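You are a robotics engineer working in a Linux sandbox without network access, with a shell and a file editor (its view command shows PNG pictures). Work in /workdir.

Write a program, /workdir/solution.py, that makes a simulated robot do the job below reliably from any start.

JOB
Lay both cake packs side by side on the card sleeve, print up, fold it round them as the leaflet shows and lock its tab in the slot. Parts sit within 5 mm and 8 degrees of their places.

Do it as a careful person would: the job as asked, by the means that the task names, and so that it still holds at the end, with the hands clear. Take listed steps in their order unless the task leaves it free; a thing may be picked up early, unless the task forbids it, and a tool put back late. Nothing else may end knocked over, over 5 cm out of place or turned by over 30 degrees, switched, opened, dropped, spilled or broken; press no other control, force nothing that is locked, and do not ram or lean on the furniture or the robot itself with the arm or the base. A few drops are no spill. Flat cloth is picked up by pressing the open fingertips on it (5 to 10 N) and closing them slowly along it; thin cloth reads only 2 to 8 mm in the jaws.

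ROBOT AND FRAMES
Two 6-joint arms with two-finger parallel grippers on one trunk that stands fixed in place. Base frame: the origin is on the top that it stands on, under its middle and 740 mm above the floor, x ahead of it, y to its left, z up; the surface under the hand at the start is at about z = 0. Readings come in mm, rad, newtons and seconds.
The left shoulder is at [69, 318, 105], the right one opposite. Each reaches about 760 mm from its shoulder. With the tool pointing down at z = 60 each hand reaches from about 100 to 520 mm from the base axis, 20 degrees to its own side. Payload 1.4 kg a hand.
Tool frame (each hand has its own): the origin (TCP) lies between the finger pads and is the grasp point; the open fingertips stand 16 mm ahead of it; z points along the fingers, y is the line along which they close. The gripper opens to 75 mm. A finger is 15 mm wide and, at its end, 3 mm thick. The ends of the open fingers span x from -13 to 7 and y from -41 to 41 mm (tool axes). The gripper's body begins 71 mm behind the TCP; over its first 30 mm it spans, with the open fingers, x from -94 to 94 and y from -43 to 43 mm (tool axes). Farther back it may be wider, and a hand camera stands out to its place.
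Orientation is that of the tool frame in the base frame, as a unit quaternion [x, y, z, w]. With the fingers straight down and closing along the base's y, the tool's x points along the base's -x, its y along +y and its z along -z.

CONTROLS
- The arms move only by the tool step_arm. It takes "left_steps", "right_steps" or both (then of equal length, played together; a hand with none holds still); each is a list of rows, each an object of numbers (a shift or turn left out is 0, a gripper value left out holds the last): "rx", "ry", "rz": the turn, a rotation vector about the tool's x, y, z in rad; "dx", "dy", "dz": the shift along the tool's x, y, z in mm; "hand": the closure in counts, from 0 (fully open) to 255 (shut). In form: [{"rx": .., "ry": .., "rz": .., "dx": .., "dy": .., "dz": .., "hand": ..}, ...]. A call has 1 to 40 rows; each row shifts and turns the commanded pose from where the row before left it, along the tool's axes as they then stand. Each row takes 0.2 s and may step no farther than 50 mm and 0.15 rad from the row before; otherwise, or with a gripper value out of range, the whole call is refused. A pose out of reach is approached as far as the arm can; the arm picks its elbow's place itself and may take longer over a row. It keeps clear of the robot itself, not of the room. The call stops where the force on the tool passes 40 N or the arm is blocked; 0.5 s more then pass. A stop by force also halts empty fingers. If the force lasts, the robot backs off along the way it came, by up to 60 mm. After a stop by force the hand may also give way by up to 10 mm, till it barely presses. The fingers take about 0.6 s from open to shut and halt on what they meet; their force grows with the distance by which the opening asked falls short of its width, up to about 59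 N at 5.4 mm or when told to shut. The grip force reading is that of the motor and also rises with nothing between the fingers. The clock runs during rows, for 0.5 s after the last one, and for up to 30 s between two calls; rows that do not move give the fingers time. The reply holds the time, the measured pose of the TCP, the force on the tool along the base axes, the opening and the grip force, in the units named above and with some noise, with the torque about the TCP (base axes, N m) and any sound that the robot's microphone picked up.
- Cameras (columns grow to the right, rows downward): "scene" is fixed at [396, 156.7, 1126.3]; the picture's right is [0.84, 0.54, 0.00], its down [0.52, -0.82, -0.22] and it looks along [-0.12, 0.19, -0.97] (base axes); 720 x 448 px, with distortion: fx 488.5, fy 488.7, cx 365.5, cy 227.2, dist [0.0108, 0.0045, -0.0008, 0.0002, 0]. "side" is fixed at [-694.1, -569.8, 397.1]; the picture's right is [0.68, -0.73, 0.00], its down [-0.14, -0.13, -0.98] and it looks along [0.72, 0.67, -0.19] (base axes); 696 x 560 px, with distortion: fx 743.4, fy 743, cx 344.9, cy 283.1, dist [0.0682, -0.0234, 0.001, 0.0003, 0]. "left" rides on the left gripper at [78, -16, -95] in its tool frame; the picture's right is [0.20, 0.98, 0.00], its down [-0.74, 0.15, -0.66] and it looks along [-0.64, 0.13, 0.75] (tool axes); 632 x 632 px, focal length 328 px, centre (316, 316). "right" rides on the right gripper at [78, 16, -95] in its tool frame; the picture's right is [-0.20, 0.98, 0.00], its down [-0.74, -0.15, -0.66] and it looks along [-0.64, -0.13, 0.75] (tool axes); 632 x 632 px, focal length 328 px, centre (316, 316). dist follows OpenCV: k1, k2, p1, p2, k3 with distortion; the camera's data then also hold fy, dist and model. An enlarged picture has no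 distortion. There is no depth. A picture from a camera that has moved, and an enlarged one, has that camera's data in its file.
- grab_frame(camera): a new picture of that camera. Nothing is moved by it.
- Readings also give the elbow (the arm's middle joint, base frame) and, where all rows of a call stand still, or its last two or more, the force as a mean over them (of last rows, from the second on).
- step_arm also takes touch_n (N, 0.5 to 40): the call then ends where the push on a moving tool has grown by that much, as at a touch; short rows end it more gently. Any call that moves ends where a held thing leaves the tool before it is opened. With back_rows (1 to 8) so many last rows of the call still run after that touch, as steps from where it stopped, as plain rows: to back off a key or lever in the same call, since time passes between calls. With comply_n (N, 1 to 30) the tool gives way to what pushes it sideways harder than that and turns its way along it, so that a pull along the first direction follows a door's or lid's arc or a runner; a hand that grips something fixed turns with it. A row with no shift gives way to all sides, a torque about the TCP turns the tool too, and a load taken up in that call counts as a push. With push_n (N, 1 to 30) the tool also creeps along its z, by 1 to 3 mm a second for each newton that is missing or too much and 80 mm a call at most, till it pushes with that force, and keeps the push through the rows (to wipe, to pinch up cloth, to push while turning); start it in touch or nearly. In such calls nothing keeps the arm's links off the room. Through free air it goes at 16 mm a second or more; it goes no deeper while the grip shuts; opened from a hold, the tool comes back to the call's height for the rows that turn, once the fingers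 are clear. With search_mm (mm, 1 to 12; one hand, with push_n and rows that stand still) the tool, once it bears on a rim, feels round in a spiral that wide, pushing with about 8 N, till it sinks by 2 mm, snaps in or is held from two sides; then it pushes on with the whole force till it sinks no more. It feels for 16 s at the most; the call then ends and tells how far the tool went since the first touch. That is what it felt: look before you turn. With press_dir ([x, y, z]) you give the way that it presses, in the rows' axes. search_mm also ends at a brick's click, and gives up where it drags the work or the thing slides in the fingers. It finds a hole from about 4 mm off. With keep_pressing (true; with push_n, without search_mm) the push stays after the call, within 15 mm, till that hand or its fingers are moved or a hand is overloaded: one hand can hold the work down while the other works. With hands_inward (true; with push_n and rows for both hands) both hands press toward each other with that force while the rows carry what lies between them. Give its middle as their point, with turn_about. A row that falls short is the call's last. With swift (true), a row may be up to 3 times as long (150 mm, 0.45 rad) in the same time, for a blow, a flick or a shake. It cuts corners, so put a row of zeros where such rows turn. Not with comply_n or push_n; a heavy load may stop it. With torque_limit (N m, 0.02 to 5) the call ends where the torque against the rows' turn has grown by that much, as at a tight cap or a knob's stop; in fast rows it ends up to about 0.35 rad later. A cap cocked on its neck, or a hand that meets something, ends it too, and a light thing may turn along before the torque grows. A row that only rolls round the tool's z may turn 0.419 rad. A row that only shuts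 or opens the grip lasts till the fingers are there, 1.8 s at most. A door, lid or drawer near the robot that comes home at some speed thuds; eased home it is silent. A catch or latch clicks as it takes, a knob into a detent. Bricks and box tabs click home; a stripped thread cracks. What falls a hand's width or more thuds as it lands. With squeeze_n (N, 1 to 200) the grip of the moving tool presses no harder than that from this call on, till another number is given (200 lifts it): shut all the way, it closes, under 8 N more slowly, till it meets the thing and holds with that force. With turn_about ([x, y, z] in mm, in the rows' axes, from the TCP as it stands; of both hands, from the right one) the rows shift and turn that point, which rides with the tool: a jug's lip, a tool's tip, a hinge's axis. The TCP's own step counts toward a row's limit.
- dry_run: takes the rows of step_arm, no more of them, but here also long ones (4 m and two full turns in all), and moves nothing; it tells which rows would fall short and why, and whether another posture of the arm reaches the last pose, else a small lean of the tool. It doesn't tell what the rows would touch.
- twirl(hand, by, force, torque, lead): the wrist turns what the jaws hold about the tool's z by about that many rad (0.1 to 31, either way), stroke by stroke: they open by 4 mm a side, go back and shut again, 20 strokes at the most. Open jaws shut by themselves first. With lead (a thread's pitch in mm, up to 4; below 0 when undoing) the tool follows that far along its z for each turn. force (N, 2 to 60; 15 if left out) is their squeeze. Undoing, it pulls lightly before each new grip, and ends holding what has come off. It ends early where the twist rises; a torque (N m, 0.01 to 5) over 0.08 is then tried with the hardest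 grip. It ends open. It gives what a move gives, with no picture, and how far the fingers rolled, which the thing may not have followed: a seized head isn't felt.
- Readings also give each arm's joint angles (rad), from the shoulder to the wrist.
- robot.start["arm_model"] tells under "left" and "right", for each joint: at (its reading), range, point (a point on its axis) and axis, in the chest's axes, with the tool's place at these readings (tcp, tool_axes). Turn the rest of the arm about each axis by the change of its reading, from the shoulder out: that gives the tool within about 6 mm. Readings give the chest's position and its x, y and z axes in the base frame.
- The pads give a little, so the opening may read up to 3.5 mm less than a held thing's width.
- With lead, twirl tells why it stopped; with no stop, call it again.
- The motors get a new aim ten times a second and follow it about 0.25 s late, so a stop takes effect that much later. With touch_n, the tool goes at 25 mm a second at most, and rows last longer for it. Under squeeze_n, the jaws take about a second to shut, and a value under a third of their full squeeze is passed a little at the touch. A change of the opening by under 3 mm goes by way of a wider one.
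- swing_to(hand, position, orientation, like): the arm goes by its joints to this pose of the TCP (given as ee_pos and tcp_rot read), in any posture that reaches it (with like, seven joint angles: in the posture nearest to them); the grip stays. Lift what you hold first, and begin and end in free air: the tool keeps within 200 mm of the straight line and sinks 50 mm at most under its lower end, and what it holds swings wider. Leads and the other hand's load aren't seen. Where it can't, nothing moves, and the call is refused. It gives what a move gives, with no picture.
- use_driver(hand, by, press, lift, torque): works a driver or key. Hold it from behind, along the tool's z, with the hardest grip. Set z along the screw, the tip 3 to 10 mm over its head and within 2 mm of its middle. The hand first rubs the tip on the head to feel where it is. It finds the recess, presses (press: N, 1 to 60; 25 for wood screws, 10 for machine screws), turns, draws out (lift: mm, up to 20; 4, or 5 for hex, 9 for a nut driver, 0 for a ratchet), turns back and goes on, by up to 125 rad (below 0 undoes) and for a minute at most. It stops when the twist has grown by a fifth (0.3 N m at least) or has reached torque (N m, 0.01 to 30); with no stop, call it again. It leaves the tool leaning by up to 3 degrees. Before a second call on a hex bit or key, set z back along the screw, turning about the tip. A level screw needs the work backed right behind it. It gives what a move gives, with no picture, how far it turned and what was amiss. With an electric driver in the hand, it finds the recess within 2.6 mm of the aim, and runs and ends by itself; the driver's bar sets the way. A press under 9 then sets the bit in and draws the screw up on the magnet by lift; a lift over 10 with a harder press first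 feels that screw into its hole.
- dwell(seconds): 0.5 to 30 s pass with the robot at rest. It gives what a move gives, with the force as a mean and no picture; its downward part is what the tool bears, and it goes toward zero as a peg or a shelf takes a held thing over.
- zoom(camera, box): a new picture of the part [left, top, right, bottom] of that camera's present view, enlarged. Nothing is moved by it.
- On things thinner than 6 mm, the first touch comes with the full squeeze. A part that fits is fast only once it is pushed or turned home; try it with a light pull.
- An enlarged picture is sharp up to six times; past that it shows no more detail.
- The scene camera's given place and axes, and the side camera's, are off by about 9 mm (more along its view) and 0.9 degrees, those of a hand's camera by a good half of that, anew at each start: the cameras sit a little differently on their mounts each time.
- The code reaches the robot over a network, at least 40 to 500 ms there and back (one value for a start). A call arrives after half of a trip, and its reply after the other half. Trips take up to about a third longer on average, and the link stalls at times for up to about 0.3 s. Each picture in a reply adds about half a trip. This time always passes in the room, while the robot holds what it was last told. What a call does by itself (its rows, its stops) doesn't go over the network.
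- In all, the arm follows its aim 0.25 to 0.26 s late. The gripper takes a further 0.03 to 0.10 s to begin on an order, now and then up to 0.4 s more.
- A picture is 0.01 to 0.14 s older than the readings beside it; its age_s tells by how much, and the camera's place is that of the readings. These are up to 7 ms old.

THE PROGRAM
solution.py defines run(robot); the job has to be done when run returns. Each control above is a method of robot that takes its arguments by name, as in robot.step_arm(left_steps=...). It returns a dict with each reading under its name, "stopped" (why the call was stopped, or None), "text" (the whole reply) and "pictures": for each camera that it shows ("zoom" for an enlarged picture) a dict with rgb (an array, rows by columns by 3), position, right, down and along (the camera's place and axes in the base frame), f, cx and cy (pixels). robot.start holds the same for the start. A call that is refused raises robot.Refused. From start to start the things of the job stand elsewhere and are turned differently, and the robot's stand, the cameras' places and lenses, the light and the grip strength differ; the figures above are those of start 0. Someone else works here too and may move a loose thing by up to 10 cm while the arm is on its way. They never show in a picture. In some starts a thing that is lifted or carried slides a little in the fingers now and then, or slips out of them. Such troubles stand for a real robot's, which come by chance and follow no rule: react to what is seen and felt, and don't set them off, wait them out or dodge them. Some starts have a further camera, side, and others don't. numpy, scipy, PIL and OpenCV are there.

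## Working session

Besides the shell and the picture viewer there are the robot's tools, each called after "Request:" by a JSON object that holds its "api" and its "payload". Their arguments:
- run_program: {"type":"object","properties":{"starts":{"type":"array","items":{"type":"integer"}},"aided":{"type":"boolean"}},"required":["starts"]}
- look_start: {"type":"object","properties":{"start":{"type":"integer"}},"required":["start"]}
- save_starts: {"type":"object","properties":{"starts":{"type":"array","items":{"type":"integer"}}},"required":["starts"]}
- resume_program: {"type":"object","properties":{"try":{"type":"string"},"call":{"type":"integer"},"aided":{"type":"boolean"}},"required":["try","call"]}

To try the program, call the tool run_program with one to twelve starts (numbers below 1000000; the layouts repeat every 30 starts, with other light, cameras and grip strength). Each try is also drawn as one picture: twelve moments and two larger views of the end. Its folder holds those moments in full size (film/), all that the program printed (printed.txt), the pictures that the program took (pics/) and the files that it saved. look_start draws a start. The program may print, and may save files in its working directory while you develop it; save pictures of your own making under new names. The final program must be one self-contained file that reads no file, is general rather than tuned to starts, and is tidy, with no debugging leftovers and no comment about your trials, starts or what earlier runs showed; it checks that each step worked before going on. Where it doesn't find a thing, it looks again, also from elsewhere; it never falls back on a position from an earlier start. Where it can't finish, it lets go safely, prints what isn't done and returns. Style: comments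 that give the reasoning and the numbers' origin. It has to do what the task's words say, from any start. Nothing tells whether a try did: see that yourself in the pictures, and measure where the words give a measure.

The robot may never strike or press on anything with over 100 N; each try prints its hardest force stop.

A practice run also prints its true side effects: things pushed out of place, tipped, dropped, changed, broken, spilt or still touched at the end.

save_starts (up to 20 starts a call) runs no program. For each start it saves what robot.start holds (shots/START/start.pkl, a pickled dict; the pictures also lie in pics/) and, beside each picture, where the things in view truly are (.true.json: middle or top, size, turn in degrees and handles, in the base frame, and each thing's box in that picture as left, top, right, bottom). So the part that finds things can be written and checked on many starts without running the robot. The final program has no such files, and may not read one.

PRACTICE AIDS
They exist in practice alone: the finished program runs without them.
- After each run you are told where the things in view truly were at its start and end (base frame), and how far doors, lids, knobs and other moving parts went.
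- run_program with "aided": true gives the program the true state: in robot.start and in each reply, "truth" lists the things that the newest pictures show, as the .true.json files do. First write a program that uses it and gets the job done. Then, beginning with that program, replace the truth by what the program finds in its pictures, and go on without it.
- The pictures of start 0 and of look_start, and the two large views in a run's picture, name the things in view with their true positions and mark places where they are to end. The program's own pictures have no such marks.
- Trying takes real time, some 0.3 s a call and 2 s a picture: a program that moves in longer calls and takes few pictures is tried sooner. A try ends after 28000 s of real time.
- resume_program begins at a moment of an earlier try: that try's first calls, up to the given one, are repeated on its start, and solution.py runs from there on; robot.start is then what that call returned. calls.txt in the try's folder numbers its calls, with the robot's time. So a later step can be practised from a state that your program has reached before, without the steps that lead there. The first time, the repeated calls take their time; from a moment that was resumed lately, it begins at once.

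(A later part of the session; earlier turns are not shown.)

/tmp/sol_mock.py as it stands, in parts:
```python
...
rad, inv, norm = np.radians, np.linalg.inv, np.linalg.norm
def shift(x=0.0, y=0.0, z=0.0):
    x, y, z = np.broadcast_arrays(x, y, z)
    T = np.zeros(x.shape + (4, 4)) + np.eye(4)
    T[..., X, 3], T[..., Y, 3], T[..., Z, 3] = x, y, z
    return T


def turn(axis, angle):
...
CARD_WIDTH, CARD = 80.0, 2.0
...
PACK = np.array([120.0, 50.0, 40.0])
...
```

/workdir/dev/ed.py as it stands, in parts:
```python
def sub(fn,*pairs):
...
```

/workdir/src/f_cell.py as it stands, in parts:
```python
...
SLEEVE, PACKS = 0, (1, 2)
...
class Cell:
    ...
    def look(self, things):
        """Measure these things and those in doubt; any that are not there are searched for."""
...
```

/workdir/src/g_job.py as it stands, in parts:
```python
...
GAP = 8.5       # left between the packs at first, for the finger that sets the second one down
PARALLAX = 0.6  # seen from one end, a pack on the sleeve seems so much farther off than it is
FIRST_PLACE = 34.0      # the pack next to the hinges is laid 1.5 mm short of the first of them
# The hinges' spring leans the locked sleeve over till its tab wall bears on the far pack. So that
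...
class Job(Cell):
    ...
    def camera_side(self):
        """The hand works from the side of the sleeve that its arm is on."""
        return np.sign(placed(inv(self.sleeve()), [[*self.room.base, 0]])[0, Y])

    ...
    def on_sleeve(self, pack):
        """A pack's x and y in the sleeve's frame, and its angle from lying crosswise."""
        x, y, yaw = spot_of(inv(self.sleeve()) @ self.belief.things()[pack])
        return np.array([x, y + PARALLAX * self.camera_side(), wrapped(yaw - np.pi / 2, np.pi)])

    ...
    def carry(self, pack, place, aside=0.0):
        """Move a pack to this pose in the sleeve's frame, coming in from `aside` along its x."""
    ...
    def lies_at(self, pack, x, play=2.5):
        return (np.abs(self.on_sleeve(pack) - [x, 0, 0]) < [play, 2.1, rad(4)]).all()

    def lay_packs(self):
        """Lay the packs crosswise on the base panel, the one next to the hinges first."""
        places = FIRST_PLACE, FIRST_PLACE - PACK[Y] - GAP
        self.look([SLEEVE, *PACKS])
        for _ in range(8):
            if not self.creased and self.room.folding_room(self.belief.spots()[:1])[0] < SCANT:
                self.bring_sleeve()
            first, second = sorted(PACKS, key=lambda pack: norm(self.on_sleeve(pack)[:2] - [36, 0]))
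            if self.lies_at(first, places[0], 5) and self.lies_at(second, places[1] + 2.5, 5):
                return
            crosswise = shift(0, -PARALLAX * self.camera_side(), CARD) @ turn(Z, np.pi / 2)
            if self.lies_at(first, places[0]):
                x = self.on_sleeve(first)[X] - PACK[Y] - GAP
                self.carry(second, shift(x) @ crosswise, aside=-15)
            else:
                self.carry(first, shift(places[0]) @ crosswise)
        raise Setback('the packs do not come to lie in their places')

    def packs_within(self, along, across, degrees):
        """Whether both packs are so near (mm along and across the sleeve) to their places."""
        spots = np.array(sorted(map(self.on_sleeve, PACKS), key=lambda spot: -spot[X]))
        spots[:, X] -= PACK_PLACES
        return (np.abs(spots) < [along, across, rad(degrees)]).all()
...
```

```bash
cd /workdir; sed -n 296,549p src/g_job.py
```

```text
        self.travel_to(shift(z=25) @ astride(62), 26)
        self.creased = True
        self.go(astride(62))
        # The hand's errors are other ones in this slanting posture, so it looks once more.
        self.glance([SLEEVE])
        self.debug(('astride', 62))
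        folds = np.degrees(self.belief.folds())
        self.go(astride(45), 6)
        self.arm.settle()
        if folds.sum() > PINCH_LEAN:
            self.go(self.pinching(folds), 6)
            self.arm.settle()
        else:
            # Jaws that shut askew on card that lies on the table jerk it from under the packs.
            # So the lower finger first lifts the wall, till that lies along the pads.
            self.go(astride(18), 8)
            low, folds = folds + [0, 0, PINCH_LEAN - folds.sum()], np.maximum(folds, [18, 14, 0])
            self.go(self.pinching(low), 3, width=14)
            self.glide([self.pinching(row) for row in between([low, folds], [1.5, 1.5, 3])])
        self.debug(('astride', 18))
        self.arm.grip(0, squeeze=15)
        self.debug(('pinched', 0))
        return folds

    def swing(self, stages, along):
        """Swing the tab wall, held `along` from its hinge, through these angles of the hinges."""
        for folds, goal in zip(stages, stages[1:]):
            # Card reads 1.1 to 1.8 mm in the jaws, and nothing reads 0.
            if not 0.5 < self.arm.width < 4:
                raise Setback('the fingers do not hold the tab wall')
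            self.belief.bend(rad(goal), 8)
            self.glide([self.pinching(row, along) for row in between([folds, goal], [2.5, 3, 6])])
            self.debug(('creased', goal))

    def held_depth(self):
        """How far from its hinge the tab wall is held; less if the hand would lack room."""
        self.disturb(6, 2)
        along = HELD_DEPTH
        # The camera may be looking past the table's edge here, and then tells nothing.
        with suppress(Setback):
            if SLEEVE in self.glance():
                wall = self.sleeve() @ panel_frames(self.belief.folds())[3]
                along = placed(inv(wall) @ self.tool(), [[0, 0, TIP]])[0, X] + PANELS[3] / 2
        depths = np.linspace(np.clip(along, LEAST_DEPTH, 38), LEAST_DEPTH, 8)
        paths = [self.postures([self.pinching(row, depth) for row in WALL_CREASING]) for depth in depths]
        room = self.room.clearance(np.array(paths), CARD).min(-1)
        self.debug(('depth', round(along), room.round()))
        return depths[np.minimum(room, SCANT).argmax()]

    def crease(self):
        """Bend the hinges so far that the card stays curled toward the packs."""
        self.swing([self.pinch(), *TAB_CREASING], PINCH_DEPTH)
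        # The side wall is short, so each mm of error in the depth costs it a degree of crease.
        self.swing(WALL_CREASING, self.held_depth())
        self.arm.grip(30)
        self.go(self.pinching(WALL_CREASING[-1], 75), 8)
        self.disturb(9, 4)
        self.see_folds(CURLED_FOLDS + LYING_FOLDS)
        if not self.curled():
            raise Setback('the card does not stay curled')

    def move_tips(self, top, outer, tilt):
        """Bring one fingertip to `top` and the other to `outer` (x, z)."""
        across = np.subtract(top, outer)
        lean = 90 + np.degrees(np.arctan2(across[1], across[0]))
        # The jaws make a change of under 3 mm by way of a wider opening.
        width = norm(across) if abs(norm(across) - self.arm.width) > 3 else None
        self.go(self.hand_at(*np.add(top, outer) / 2, lean, tilt), 5, width)

    def see_tab(self):
        """Where (x, z) the end of the tab is now."""
        self.disturb(2, 1)
        self.belief.bend(self.belief.folds().copy(), 4)
        # By sight alone, the wall could be taken for its mirror image in the glossy pack.
        self.belief.feel_tab_wall(self.arm.q, self.arm.width)
        if SLEEVE not in self.glance():
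            raise Setback('the tab cannot be made out')
        return (panel_frames(self.belief.folds())[3] @ shift(PANELS[3] / 2 + TAB))[[X, Z], 3]

    def nip(self, width, narrower, inward, lift):
        """Close and shift the hand a little, with its fingertips still STAGGER apart in height."""
        tool = self.belief.tool(self.arm.goal)
        lean = np.arcsin(STAGGER / narrower) - np.arcsin(STAGGER / width)
        pivot = shift(*placed(tool, [[0, 0, TIP]])[0]) @ turn(Z, self.belief.spots()[SLEEVE, 2])
        self.go(pivot @ shift(inward, 0, lift) @ turn(Y, -lean) @ inv(pivot) @ tool, 4, narrower)
        # Closing jaws overshoot, and take another moment to come back.
        if abs(self.arm.width - narrower) > 1.2:
            self.arm.send([{}])

    def tuck_in(self, width):
        """Lower the tab into the slot by sight. Returns whether it clicked."""
        # The arm can't make small sideways moves, but the opening can: each mm of closing
        # brings the tab 1.4 mm inward. It sinks 1.7 mm for each mm that the hand does.
        # Pressed down, it drifts outward by half a mm, so it is aimed that much inside.
        aim, self.arm.clicked = SLOT + 0.5, False
        for _ in range(24):
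            x, z = self.see_tab()
            self.debug(('tab', x, z, aim))
            if self.arm.clicked:
                break
            if z < 6.7 and abs(aim - x) < 0.7:
                hover = self.belief.tool(self.arm.goal)
                self.glide(shift(z=np.array([-0.4, -0.7, -0.7]) * z) @ hover,
                           force=np.outer([0, 0.5, 1], 3 * DOWN))
                if self.arm.clicked:
                    break
                aim -= np.clip(self.see_tab()[0] - SLOT, -1.5, 1.5)
                self.debug(('missed', aim))
                self.go(shift(z=1.5) @ hover, 3)
            elif z < CARD + 0.7:
                self.rise(max(self.arm.miss() - 3, 2.5))
            else:
                narrower = np.clip(width - np.clip((aim - x) / 1.4, -4, 4), 42, 66)
                inward = min(aim - x, 3) if width == narrower == 42 else 0
                # While it is far off, it stays high enough not to catch on the lip.
                height = np.clip(4.5 + 0.8 * abs(aim - x), 5, 10)
                self.nip(width, narrower, inward, np.clip((height - z) / 1.7, -8, 0))
                width = narrower
        return self.arm.clicked

    def push_over(self, tilt):
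        """Lay the top over the packs with one fingertip, and open the hand beside it."""
        def pushing(side, top, lean, off=3.0, tilt=tilt, width=0.0):
            return self.hand_at(*on_panel((side, top, 0), 2, PUSHED_AT, off)[:2], lean, tilt, width / 2)

        side, top = np.degrees(self.belief.folds()[:2])
        start = side, top, np.interp(side + top, [42, 66, 160], [30, 49, 76])
        stages = [stage for stage in PUSHING_OVER[:-1] if stage[0] + stage[1] > side + top + 10]
        self.travel_to(pushing(*start, 28, tilt + 6), 0)
        self.disturb(2, 1)
        self.belief.bend(SPRUNG_FOLDS, 8)
        self.glide([pushing(*row) for row in between([start, start, *stages, PUSHING_OVER[-1]], [2.5, 3, 3])])
        self.arm.settle(2)
        self.debug(('square', 0))
        # A sliding fingertip would drag the top along. So the hand shifts as it opens, and the
        # jaws, which follow their orders sooner than the arm, get them a row later.
        widths = np.r_[0:72:6, 66]
        self.glide([pushing(*PUSHING_OVER[-1], width=width) for width in widths[1:]], widths[:-1])
        self.disturb(4, 2)
        self.belief.bend(rad([90, 81, 66]), 7)
        if SLEEVE not in self.glance():
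            self.belief.bend(SPRUNG_FOLDS, 8)
            raise Setback('the top cannot be made out')
        self.debug(('square', 1))

    def lock(self):
        """Push the curled card over the packs and steer the tab into the slot."""
        if self.locked():
            return
        if not self.curled():
            self.crease()
        # This is the last chance to put right a pack that has been moved.
        if not self.packs_within(7.5, 4.7, 7.5):
            self.lay_packs()
        if min(self.on_sleeve(pack)[X] for pack in PACKS) < FAR_PLACE - 2.2:
            self.snug_packs()
        tilt = max(LOCK_TILTS, key=lambda tilt: min(
            self.room.room_for(self.sleeve() @ lock_poses(self.camera_side(), tilt), 40).min(), 5))
        self.push_over(tilt)
        # If the side wall still leans out, the fingertip drags the top on: 0.76 mm for each degree.
        drag = np.clip(0.76 * (91 - np.degrees(self.belief.folds()[0])), 0, 9)
        if drag:
            self.go(shift(*self.sleeve()[:3, X] * -drag) @ self.belief.tool(self.arm.goal), 2)
            self.debug(('square', 2))
        # One fingertip holds the top down, but still 12 mm above the packs so that the tab
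        # clears the lip. The other comes down beyond the tab wall's hinge and bends that square.
        top = np.array([-3.0 - drag, 56.0])
        for outer in (-68, 66), (-68, 48), (-66, 36), (-58, 28), (-51, top[1] - STAGGER):
            self.move_tips(top, outer, tilt)
        self.belief.bend(rad([86, 87, 87]), 5)
        clicked = self.tuck_in(norm(top - outer))
        self.go(self.hand_at(top[X], 52, 110, tilt, 32), 6, width=64)
        self.go(self.hand_at(-28, 120, 110, tilt, 32))
        self.see_folds([LOCKED_FOLDS, SPRUNG_FOLDS][::1 if clicked else -1])
        if not self.locked():
            raise Setback('the tab did not lock')

    def retire(self):
        self.step_aside(self.outline(PACKS))

    # ---- setbacks

    def draw_back(self):
        """Take the fingers 45 mm off the work: along themselves, or else where there is room."""
        tool = self.belief.tool(self.arm.goal)
        outward = np.r_[tool[:2, 3] - self.room.base, 0] / norm(tool[:2, 3] - self.room.base)
        ways = np.array([-tool[:3, Z] + DOWN / -2, -DOWN, outward - DOWN, -outward - DOWN])
        ways = ways / norm(ways, axis=-1, keepdims=True) * np.arange(0, 50, 9)[:, None, None]
        tools = shift(*np.moveaxis(ways, -1, 0)) @ tool
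        room = self.room.clearance(self.belief.readings_for(tools), self.arm.width)
        free = np.logical_and.accumulate(room > np.minimum(room[0], 0) - 3)
        way = free.sum(0).argmax()
        self.glide(tools[free[:, way], way])

    def let_go(self):
        """Set down what is held, and take the fingers off the work, as far as that goes."""
        if self.belief.held and self.holds_pack():
            with suppress(Setback):
                self.rise(-(self.tool() @ self.load())[Z, 3], 5)
        with suppress(Setback):
            if not self.belief.held:
                self.arm.grip(min(self.arm.width + 8, OPEN))
            elif self.holds_pack():
                self.release(CARD / 2, PACK[Y] + 12, 4)
            else:
                self.release(CARD / 2, OPEN, 15)
        if self.tool()[Z, 3] < (200 if self.creased else 80):
            with suppress(Setback):
                self.draw_back()

    def persist(self, step):
        """Do a step; after a setback let go, look at everything anew and try again."""
        for attempt in range(10):
            try:
                if attempt:
                    self.let_go()
                    self.disturb(9, 4)
                    if self.creased:
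                        self.guesses = [self.belief.folds().copy(), *LYING_FOLDS, *CURLED_FOLDS,
                                        SPRUNG_FOLDS, LOCKED_FOLDS]
                    self.look([SLEEVE, *PACKS])
                return step(self)
            except (Setback, self.robot.Refused) as setback:
                print('Setback:', setback)
                if "robot's body" in str(setback):
                    self.room.wariness += 3
        raise Setback('it kept going wrong')

    def prepare(self):
        self.survey()
        self.slides = Slides(self.room)


def run(robot):
    steps = {'finding the things': Job.prepare, 'making room for the fold': Job.bring_sleeve,
             'laying the packs on the sleeve': Job.lay_packs,
             'drawing the packs together': Job.snug_packs, 'folding and locking': Job.lock,
             'taking the hand away': Job.retire}
    job, left = None, list(steps)
    try:
        job = Job(robot)
        for name, step in steps.items():
            job.persist(step)
            left.remove(name)
    except Setback as setback:
        print(f"Giving up, as {setback}. Not done: {', '.join(left)}.")
        for step in (Job.let_go, Job.retire) if job else ():
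            with suppress(Setback, robot.Refused):
                step(job)
        return
    if job.packs_within(5, 5, 8):
        print('Both packs are in the sleeve, and its tab is locked.')
    else:
        print('Not done: the tab is locked, but a pack lies over 5 mm or 8 degrees off its place.')
```

```bash
cd /workdir; cat dev/ed.py; python3 - <<'EOF'
import sys; sys.path.insert(0,'dev')
from ed import sub
sub('src/g_job.py',
("""        self.look([SLEEVE, *PACKS])
        for _ in range(8):
            if not self.creased""","""        self.look([SLEEVE, *PACKS])
        misses = []
        for _ in range(8):
            if not self.creased"""),
("""            crosswise = shift(0, -PARALLAX * self.camera_side(), CARD) @ turn(Z, np.pi / 2)
            if self.lies_at(first, places[0]):
                x = self.on_sleeve(first)[X] - PACK[Y] - GAP
                self.carry(second, shift(x) @ crosswise, aside=-15)
            else:
                self.carry(first, shift(places[0]) @ crosswise)
""","""            if self.lies_at(first, places[0]):
                pack, x, aside = second, self.on_sleeve(first)[X] - PACK[Y] - GAP, -15
            else:
                pack, x, aside = first, places[0], 0
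            # The hand's errors tend to repeat, so near misses are allowed for, the more the surer.
            bias = sum(misses) / (len(misses) + 1)
            y = -PARALLAX * self.camera_side() - bias
            self.carry(pack, shift(x, y, CARD) @ turn(Z, np.pi / 2), aside)
            if ACROSS < abs(self.on_sleeve(pack)[Y]) < 7:
                misses.append(self.on_sleeve(pack)[Y] + bias)
"""),
("[play, 2.1, rad(4)]","[play, ACROSS, rad(4)]"),
("""FIRST_PLACE = 34.0 ""","""ACROSS = 2.1    # of the 5 mm allowed across the sleeve, the rest is kept for errors of sight and the fold
FIRST_PLACE = 34.0 """),
)
EOF
awk 'length>105 {print FILENAME": "FNR": "length}' src/*.py
```

```text
def sub(fn,*pairs):
    fn='/workdir/'+fn; s=open(fn).read()
    for a,b in pairs:
        if isinstance(a,tuple):
            i=s.index(a[0]); j=s.index(a[1],i) if a[1] else len(s); s=s[:i]+b+s[j:]
        else:
            assert s.count(a)==1,(fn,a,s.count(a)); s=s.replace(a,b)
    open(fn,'w').write(s)
src/c_belief.py: 73: 106
src/d_plans.py: 339: 110
src/f_cell.py: 44: 110
src/f_cell.py: 238: 117
src/g_job.py: 7: 106
src/g_job.py: 71: 108
src/g_job.py: 85: 107
src/g_job.py: 89: 106
src/g_job.py: 433: 110
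```

```bash
cd /workdir; cat src/a_geometry.py src/b_things.py
```

```text
"""Twin pack: lay two cake packs on a card sleeve, fold it round them and lock its tab.

One arm does the job:
  1. find table, leaflet, sleeve and packs, and calibrate the arm on them with its camera;
  2. slide the sleeve to where the hand has room for the whole fold;
  3. lay the packs on the base panel and close the gap between them;
  4. pinch the tab wall and crease the hinges, so that the card stays curled;
  5. push the curled card over the packs and steer the tab into its slot.

Lengths are in mm and poses are 4 x 4 matrices; most functions take whole arrays of them.
"""
from contextlib import suppress

import cv2
import numpy as np
from scipy.ndimage import map_coordinates
from scipy.sparse import coo_matrix
from scipy.sparse.csgraph import dijkstra
from scipy.spatial.transform import Rotation


class Setback(Exception):
    """A step did not come off. It may be tried again after a new look."""


# ------------------------------------------------------------------------------ geometry

X, Y, Z = range(3)
rad, inv, norm = np.radians, np.linalg.inv, np.linalg.norm


def shift(x=0.0, y=0.0, z=0.0):
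    x, y, z = np.broadcast_arrays(x, y, z)
    T = np.zeros(x.shape + (4, 4)) + np.eye(4)
    T[..., X, 3], T[..., Y, 3], T[..., Z, 3] = x, y, z
    return T


def turn(axis, angle):
    T = np.zeros(np.shape(angle) + (4, 4)) + np.eye(4)
    i, j = (axis + 1) % 3, (axis + 2) % 3
    T[..., i, i] = T[..., j, j] = np.cos(angle)
    T[..., j, i] = np.sin(angle)
    T[..., i, j] = -T[..., j, i]
    return T


def flat(spot):
    """The pose on the table for [x, y, yaw]."""
    spot = np.asarray(spot, float)
    return shift(spot[..., 0], spot[..., 1]) @ turn(Z, spot[..., 2])


def spot_of(T):
    return np.stack([T[..., X, 3], T[..., Y, 3], np.arctan2(T[..., Y, X], T[..., X, X])], -1)


def pose(v):
    """The pose for [x, y, z, rotation vector]."""
    T = shift(v[..., 0], v[..., 1], v[..., 2])
    R = Rotation.from_rotvec(v[..., 3:].reshape(-1, 3)).as_matrix()
    T[..., :3, :3] = R.reshape(v.shape[:-1] + (3, 3))
    return T


def vector_of(T):
    return np.r_[T[:3, 3], Rotation.from_matrix(T[:3, :3]).as_rotvec()]


def placed(T, points):
    """Points (n x 3) given in the frames T, in the frame that T is given in."""
    return np.asarray(points, float) @ np.swapaxes(T[..., :3, :3], -1, -2) + T[..., None, :3, 3]


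def wrapped(angle, period=2 * np.pi):
    return (angle + period / 2) % period - period / 2


def grid(*axes):
    return np.stack(np.meshgrid(*axes, indexing='ij'), -1).reshape(-1, len(axes)).astype(float)


def box_distance(points, half):
    """Signed distance from a box round the origin with these half sizes."""
    d = np.abs(points) - half
    return norm(np.maximum(d, 0), axis=-1) + np.minimum(d.max(-1), 0)


def straight(A, B, step=15.0, angle=0.1):
    """Poses along the straight way from A (left out) to B."""
    v = vector_of(inv(A) @ B)
    n = int(max(norm(v[:3]) / step, norm(v[3:]) / angle)) + 1
    return A @ pose(np.arange(1, n + 1)[:, None] / n * v)


def between(waypoints, steps):
    """Rows that lead through the waypoints, no column changing by more than its step."""
    waypoints = np.array(waypoints, float)
    return np.concatenate([np.linspace(a, b, int(np.max(np.abs(b - a) / steps)) + 2)[1:]
                           for a, b in zip(waypoints, waypoints[1:])])


def search(score, middle, spread, rounds=40, crowd=150):
    """The best point of a rugged score, by differential evolution."""
    rng = np.random.default_rng(0)
    x = middle + rng.normal(size=(4 * crowd, len(middle))) * spread
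    x[0] = middle
    s = score(x)
    keep = np.argsort(-s)[:crowd]
    x, s = x[keep], s[keep]
    for _ in range(rounds):
        good = x[np.argsort(-s)[rng.integers(crowd // 8, size=crowd)]]
        a, b = x[rng.integers(crowd, size=(2, crowd))]
        trial = x + rng.uniform(0.3, 0.9, (crowd, 1)) * (good - x + a - b)
        t = score(trial)
        better = t > s
        x[better], s[better] = trial[better], t[better]
    return x[s.argmax()], s.max()


# ------------------------------------------------------------------------------- the arm

# Link lengths and joint ranges are those of robot.start['arm_model'], whose third joint is
# fixed and is left out. side is +1 for the left arm and -1 for the right one.
JOINT_LOW = np.array([-2.583, -1.536, 0.035, -1.536, 0.035, -2.059])
JOINT_HIGH = np.array([3.019, 2.059, 3.054, 1.536, 3.107, 2.059])
WRIST_TO_TOOL = turn(Y, np.pi / 2) @ shift(44, 0, 166.3)
TIP = 16.0      # the fingertips stand this far ahead of the TCP
OPEN = 75.0
DOWN = np.array([0.0, 0.0, -1.0])
STIFFNESS = np.array([100, 100, 100, 10, 10, 10])   # N m per rad that a joint trails its command


def arm_base(side):
    return np.array([60.0, 300.0 * side])


def links(q, side):
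    """The frames of upper arm, forearm, wrist and tool."""
    q = np.moveaxis(q, -1, 0)
    upper = shift(*arm_base(side), 105) @ turn(Z, -side * q[0]) @ shift(20) @ turn(Y, q[1])
    fore = upper @ shift(z=264) @ turn(Y, q[2] - np.pi / 2)
    wrist = fore @ shift(245, 0, 60) @ turn(Y, q[3])
    tool = wrist @ shift(74) @ turn(Z, side * (q[4] - np.pi / 2)) @ turn(X, -side * q[5])
    return upper, fore, wrist, tool @ WRIST_TO_TOOL


def joints_for(tool, side):
    """The joint angles, elbow up, for a pose of the tool; nan where it is out of reach."""
    T = shift(*-arm_base(side), -105) @ tool @ inv(WRIST_TO_TOOL)
    swing = np.arctan2(T[..., Y, 3], T[..., X, 3])
    T = turn(Z, -swing) @ T
    yaw = np.arcsin(np.clip(T[..., Y, X], -1, 1))
    pitch = wrapped(np.arctan2(-T[..., Z, X], T[..., X, X]) - np.pi / 2) + np.pi / 2
    rest = turn(Z, -yaw) @ turn(Y, -pitch) @ T
    roll = np.arctan2(rest[..., Z, Y], rest[..., Y, Y])
    out, up = T[..., X, 3] - 20 - 74 * np.cos(pitch), T[..., Z, 3] + 74 * np.sin(pitch)
    a, b, c = 264, np.hypot(245, 60), np.hypot(out, up)
    with np.errstate(invalid='ignore'):
        shoulder = np.arctan2(out, up) - np.arccos((a * a + c * c - b * b) / (2 * a * c))
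        elbow = np.arccos((c * c - a * a - b * b) / (2 * a * b)) + np.arctan2(60, 245)
    return np.stack([-side * swing, shoulder, elbow, pitch - shoulder - elbow + np.pi / 2,
                     np.pi / 2 + side * yaw, -side * roll], -1)


def bearing(q, side, force):
    """How far the command has to be ahead of a posture for the fingertips to push with a force."""
    near = q[..., None, :] + np.r_[np.zeros((1, 6)), 1e-4 * np.eye(6)]
    tips = placed(links(near, side)[-1], [[0, 0, TIP]])[..., 0, :] / 1000
    levers = (tips[..., 1:, :] - tips[..., :1, :]) / 1e-4
    return (levers * np.asarray(force)[..., None, :]).sum(-1) / STIFFNESS


def slack(q):
    """How far (rad) the joints are from the ends of their ranges."""
    room = np.minimum(q - JOINT_LOW, JOINT_HIGH - q)
    # A nearly stretched elbow turns small errors of reach into large ones of angle.
    room[..., 2] -= 0.6 * (q[..., 2] < np.pi / 2)
    # joints_for holds only with the wrist in front of the base's axis and not bent over backwards.
    shoulder, fore, pitch = np.moveaxis(np.cumsum(q[..., 1:4], -1), -1, 0)
    out = 20 + 264 * np.sin(shoulder) + 245 * np.sin(fore) - 60 * np.cos(fore) + 74 * np.sin(pitch)
    return np.nan_to_num(np.min([room.min(-1), (out - 50) / 400, pitch - 0.5], 0), nan=-9.0)


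# ---------------------------------------------------------------------------- the things

# The sleeve's frame lies under the middle of its base panel, with x toward the hinges.
# Its panels are base, side wall, top and tab wall; all sizes are measured on the parts.
PANELS = np.array([121.0, 43.6, 106.9, 41.0])
CARD_WIDTH, CARD = 80.0, 2.0
FLAT_FOLDS = rad([0.0, 0.0, 20.0])      # the tab wall comes slightly raised
SLEEVE_ENDS = (-60.5, 252.0)
SLOT, TAB = -46.5, 3.0                  # the 4 mm slot's middle, and the tab's length
PACK = np.array([120.0, 50.0, 40.0])
PACK_PLACES = np.array([32.5, -17.5])   # touching, between the side wall and the slot

# Sleeve and packs as six boxes, and the thing (0 sleeve, 1 and 2 packs) that each belongs to.
BOX_HALF = np.array([[length, CARD_WIDTH, CARD] for length in PANELS] + [PACK, PACK]) / 2
BOX_THING = np.array([0, 0, 0, 0, 1, 2])
GREEN, YELLOW = 0, 1
BOX_COLOUR = np.minimum(BOX_THING, YELLOW)
CORNERS = grid([-1, 1], [-1, 1], [-1, 1])

# The leaflet is a 420 x 306 mm sheet that leans at 60 degrees; its stand reaches 193 mm back.
# Its frame lies at the middle of the lower edge, with y pointing to the back.
LEAFLET_FACE = turn(X, rad(60))
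LEAFLET_CORNERS = np.array([[-210, 0, 0], [210, 0, 0], [210, 306, 0], [-210, 306, 0]])
# Spots of the print (across, up the sheet) that are green, yellow and blank.
LEAFLET_PRINT = (
    [(90, 42), (165, 42), (90, 90), (165, 90), (127, 67), (-25, 93), (-59, 51), (-66, 88),
     (12, 97), (-152, 194), (-180, 183), (-124, 206), (165, 213), (-179, 64), (73, 181)],
    [(110, 110), (155, 110), (110, 21), (155, 21), (1, 51), (-25, 44), (28, 60), (-75, 197),
     (-17, 261)],
    [(58, 70), (195, 77), (-152, 140), (-52, 155), (141, 158), (-159, 233), (41, 246),
     (-152, 22), (41, 291), (141, 255), (35, 20), (-105, 110)])


def panel_frames(folds):
    """The middles of the four panels in the sleeve's frame, for three hinge angles."""
    T = shift(np.zeros(folds.shape[:-1]), 0, CARD / 2)
    frames = [T]
    for i in range(3):
        T = T @ shift(PANELS[i] / 2) @ turn(Y, -folds[..., i]) @ shift(PANELS[i + 1] / 2)
        frames.append(T)
    return np.stack(frames, -3)


def leaflet_distance(points, leaflet):
    """Distance from the wedge that the leaflet and its stand take up."""
    x, y, z = np.moveaxis(placed(inv(flat(leaflet)), points), -1, 0)
    beside = np.abs(x) - 210
    before = np.maximum(np.maximum(z * 0.5 - y * 0.866, y - 193), z - 265)
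    return np.where((beside > 0) & (before > 0), np.hypot(beside, before),
                    np.maximum(beside, before))


# ------------------------------------------------------------------------------ pictures

class Picture:
    """A camera's picture, its lens and its colours as they differ from the table's."""

    def __init__(self, data):
        self.given = shift(*data['position'])
        axes = np.array([data['right'], data['down'], data['along']]).T
        self.given[:3, :3] = Rotation.from_matrix(axes).as_matrix()
        self.focal = np.array([data['f'], data.get('fy') or data['f']])
        self.centre = np.array([data['cx'], data['cy']]) - 0.5
        self.distortion = np.zeros(5) if data.get('dist') is None else np.array(data['dist'])
        self.rgb = np.asarray(data['rgb'], np.float32)
        self.size = np.array(self.rgb.shape[1::-1])

    def pixels(self, camera, points):
        """Where points show when the camera has this pose; far outside if behind it."""
        P = placed(inv(camera), points)
        depth = P[..., Z]
        x, y = (np.clip(P[..., i] / np.maximum(depth, 1), -2, 2) for i in (X, Y))
        k1, k2, p1, p2, k3 = self.distortion
        r2 = x * x + y * y
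        g = 1 + r2 * (k1 + r2 * (k2 + r2 * k3))
        uv = np.stack([x * g + 2 * p1 * x * y + p2 * (r2 + 2 * x * x),
                       y * g + 2 * p2 * x * y + p1 * (r2 + 2 * y * y)], -1)
        return np.where(((depth > 10) & (r2 < 2.2))[..., None], uv * self.focal + self.centre, -999)

    def shows(self, uv, border=0):
        return ((uv >= border) & (uv <= self.size - 1 - border)).all(-1)

    def at(self, image, uv, outside=False):
        ij = np.clip(np.rint(uv).astype(int), 0, self.size - 1)
        return np.where(self.shows(uv), image[ij[..., 1], ij[..., 0]], outside)

    def sort_colours(self, camera, table_points):
        """Colour ratios don't change with shade, and the table's take out the camera's cast."""
        red, green, blue = cv2.split(cv2.GaussianBlur(self.rgb, (0, 0), 0.8) + 4)
        maps = np.log(green / red), np.log(green / blue), (red + green + blue) / 3
        uv = self.pixels(camera, table_points)
        u, v, light = (self.at(m, uv) for m in maps)
        beige = (u > -0.25) & (u < 0.08) & (v > 0.08) & (v < 0.36) & (light > 45)
        if beige.sum() < 10:
            raise Setback('the picture shows no table')
        beige &= light > 0.75 * np.median(light[beige])
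        u0, v0, light0 = (np.median(m[beige]) for m in (u, v, light))
        u, v, self.light = maps[0] - u0, maps[1] - v0, maps[2] / light0
        # Against the table the card has u = 0.5, a pack v = 0.3 to 0.9, the floor u = -0.08.
        self.hue = np.stack([u, v])
        self.mask = np.stack([(u > 0.3) & (v > -0.15), (v > 0.27) & (u < 0.12)])
        # The robot's parts are dark; so are the card's cut edges, but those are thin.
        dark = (self.light < np.where(v < -0.04, 0.5, 0.3)) & ~self.mask.any(0)
        self.dark = cv2.morphologyEx(dark.astype(np.uint8), cv2.MORPH_OPEN, np.ones((5, 5))) > 0
        # These are linear in the share that a thing has of a pixel, so they don't shift edges.
        red, green, blue = cv2.split(self.rgb)
        self.tint = np.stack([green - np.exp(u0) * red, green - np.exp(v0) * blue]) / light0
        return self

    def blot(self, camera, outline):
        """A mask of what a flat or convex thing with these corners covers."""
        mask = np.zeros(self.light.shape, np.uint8)
        between = np.linspace(0, 1, 12)[:, None, None, None]
        points = between * outline[:, None] + (1 - between) * outline
        uv = self.pixels(camera, points.reshape(-1, 3))
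        uv = uv[uv[:, 0] > -999]
        if len(uv):
            cv2.fillConvexPoly(mask, cv2.convexHull(uv.astype(np.int32)), 1)
        return mask > 0


def on_table(xy, height=0.0):
    return np.concatenate([xy, np.full(xy.shape[:-1] + (1,), height)], -1)


def softened(mask, pixels=1.5):
    return cv2.GaussianBlur(mask.astype(np.float32), (0, 0), pixels)


def leaflet_blot(picture, camera, leaflet):
    return picture.blot(camera, placed(flat(leaflet) @ LEAFLET_FACE, LEAFLET_CORNERS))


def gripper_blot(picture, mount, width):
    """A mask of what the fingers and the gripper's body hide from the hand's camera."""
    finger = np.array([[x, y, z] for back, thick, z in ((-7, 4, 17), (-66, 26, -48))
                       for x in (back, 8) for y in (-1, thick)]) + [0, width / 2, 0]
    parts = finger, finger * [1, -1, 1], grid([-92, 12], [-72, 72], [-62, -75])
    return np.any([picture.blot(mount, part) for part in parts], 0)


def find_leaflet(picture, camera, near=None):
    """The leaflet's spot, by its print, and the share of the print that matches there."""
    u, v = picture.hue
    green, yellow = picture.mask[GREEN] | (u > 0.25) & (v > -0.12), picture.mask[YELLOW]
    blank = (v < -0.05) & (u < 0.2) & (picture.light > 0.55)
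    spots = on_table(np.concatenate(LEAFLET_PRINT).astype(float))
    kinds = np.repeat(range(3), [len(s) for s in LEAFLET_PRINT])

    def scorer(blur):
        maps = [softened(m, blur) for m in (green, yellow, blank)]

        def score(leaflet):
            face = flat(leaflet) @ LEAFLET_FACE
            uv = picture.pixels(camera, placed(face, spots))
            shares = [picture.at(m, uv[:, kinds == k]).mean(-1) for k, m in enumerate(maps)]
            facing = ((camera[:3, 3] - face[:, :3, 3]) * face[:, :3, Z]).sum(-1) > 0
            return np.cbrt(np.prod(shares, 0)) * facing
        return score

    if near is None:
        # Its green drawings lie low on the sheet, so green spots tell where to try.
        xy = grid(np.arange(-650, 750, 24), np.arange(-750, 750, 24))
        xy = xy[picture.at(softened(green, 4), picture.pixels(camera, on_table(xy, 60))) > 0.3]
        yaw = rad(np.arange(0, 360, 6))
        tried = flat(np.c_[np.repeat(xy, len(yaw), 0), np.tile(yaw, len(xy))])
        tried = spot_of(np.concatenate([tried @ shift(-127, -33), tried @ shift(25, -46)]))
        if not len(tried):
            return np.zeros(3), 0.0
        near = tried[np.argsort(-scorer(4)(tried))[:4]]
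    sharp = scorer(1.5)
    return max((search(sharp, spot, [15, 15, 0.08], 20, 60) for spot in np.atleast_2d(near)),
               key=lambda found: found[1])


def table_votes(picture, camera, leaflet, standing):
    """For each pixel, how much it speaks for or against being table."""
    # The floor can be of the table's colour, but a sharp edge parts them. So the table is
    # the smooth beige that reaches in between the things that stand on it.
    u, v = (softened(hue) for hue in picture.hue)
    logs = np.log(cv2.GaussianBlur(picture.rgb, (0, 0), 1.5) + 8)
    slope = np.hypot(*np.gradient(logs, axis=(0, 1))).max(-1)
    sheet = leaflet_blot(picture, camera, leaflet)
    feet = placed(flat(leaflet), LEAFLET_CORNERS[:2])[:, :2]
    sure = picture.blot(camera, on_table(np.r_[feet, standing, [arm_base(1), arm_base(-1), [0, 0]]]))
    beige = (np.abs(u) < 0.1) & (v > -0.08) & (v < 0.14) & ~sheet
    smooth = beige & (slope < 0.009 + np.median(slope[beige & sure]))
    _, labels = cv2.connectedComponents(cv2.erode(smooth.astype(np.uint8), np.ones((4, 4))))
    seeds = np.bincount(labels[sure], minlength=labels.max() + 1) > 40
    grown = cv2.dilate((seeds[labels] & (labels > 0)).astype(np.uint8), np.ones((9, 9))) > 0
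    unsure = picture.dark | picture.mask.any(0) | sheet | (labels > 0)
    return np.where(grown | sure, 1.0, np.where(unsure, 0, -0.3))


class Table:
    """The table top: a rectangle given by the normals of its edges and their offsets."""

    def __init__(self, pictures, camera, leaflet, standing):
        steps = np.arange(-1000, 1000, 8)
        cells, middle, best = on_table(grid(steps, steps)), len(steps) // 2, -np.inf
        # The arm hides a different part in each picture, so the best vote counts.
        votes = np.max([p.at(table_votes(p, camera, leaflet, standing), p.pixels(camera, cells))
                        for p in pictures], 0).astype(np.float32).reshape(len(steps), -1) - 0.03
        for degrees in range(90):
            turned = cv2.warpAffine(votes, cv2.getRotationMatrix2D((middle, middle), -degrees, 1),
                                    votes.shape, borderValue=-0.03)
            # The mast stands on the table, so the rectangle is grown from the origin.
            ends = [[middle - 15, middle + 15], [middle - 15, middle + 15]]
            for axis in (0, 1) * 3:
                low, high = ends[1 - axis]
                sums = np.cumsum(np.moveaxis(turned, axis, 0)[:, low:high].sum(1))
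                ends[axis] = [sums[:middle].argmin() + 1, sums[middle:].argmax() + middle + 1]
            total = turned[slice(*ends[0]), slice(*ends[1])].sum()
            if total > best:
                best, (x, y) = total, (np.array(ends) - middle - 0.5) * 8
                axes = turn(Z, rad(degrees))[:2, :2].T
                self.normals = np.concatenate([axes, -axes])
                self.offsets = np.array([x[1], y[1], -x[0], -y[0]])

    def inside(self, xy):
        """How far points lie inside each of the four edges."""
        return self.offsets - xy[..., :2] @ self.normals.T


def find_oblong(picture, camera, colour, size, ignored):
    """The spot of the best oblong of this colour and size, and the share of it that shows."""
    mask = picture.mask[colour] & ~ignored
    if colour == YELLOW:
        mask = (picture.hue[1] > 0.17) & (picture.hue[0] < 0.1) & ~ignored & (
            softened(mask, 6) > 0.02)
    bare = (np.abs(picture.hue) < 0.1).all(0) & ~picture.dark & ~ignored
    fill, out = softened(mask) - 0.7 * softened(bare), softened(mask)
    half = np.asarray(size) / 2
    inner = grid(np.linspace(-0.92, 0.92, 14), [-0.75, -0.25, 0.25, 0.75], [1]) * half
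    rim = np.r_[grid(np.linspace(-1, 1, 10), [-1, 1], [0]), grid([-1, 1], [-0.6, 0, 0.6], [0])]
    # A tall thing's sides show too, so its rim is looked for that much farther out.
    rim *= half + 5 + 0.4 * half[Z]

    def score(spots):
        T = flat(spots) @ shift(z=half[Z])
        return (picture.at(fill, picture.pixels(camera, placed(T, inner))).mean(-1)
                - 0.5 * picture.at(out, picture.pixels(camera, placed(T, rim))).mean(-1))

    xy = grid(np.arange(-500, 750, 16), np.arange(-850, 850, 16))
    xy = xy[picture.at(out, picture.pixels(camera, on_table(xy, size[Z]))) > 0.5]
    if not len(xy):
        return np.zeros(3), 0.0
    yaw = rad(np.arange(0, 180, 10))
    tried = np.c_[np.repeat(xy, len(yaw), 0), np.tile(yaw, len(xy))]
    return search(score, tried[score(tried).argmax()], [15, 15, 0.1], 20, 60)


def slot_showing(picture, camera, sleeve):
    """How clearly a sleeve at this spot shows a bright slot with green card on both sides."""
    across = grid(np.arange(-78, -28, 0.5), np.linspace(-14, 14, 9), [CARD])
    uv = picture.pixels(camera, placed(flat(sleeve), across))
    green = picture.at(picture.hue[GREEN], uv).reshape(-1, 9).mean(1)
    beside = np.minimum(green[:-28], green[28:])
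    return float((beside - green[14:-14])[beside > 0.3].max(initial=0))
```

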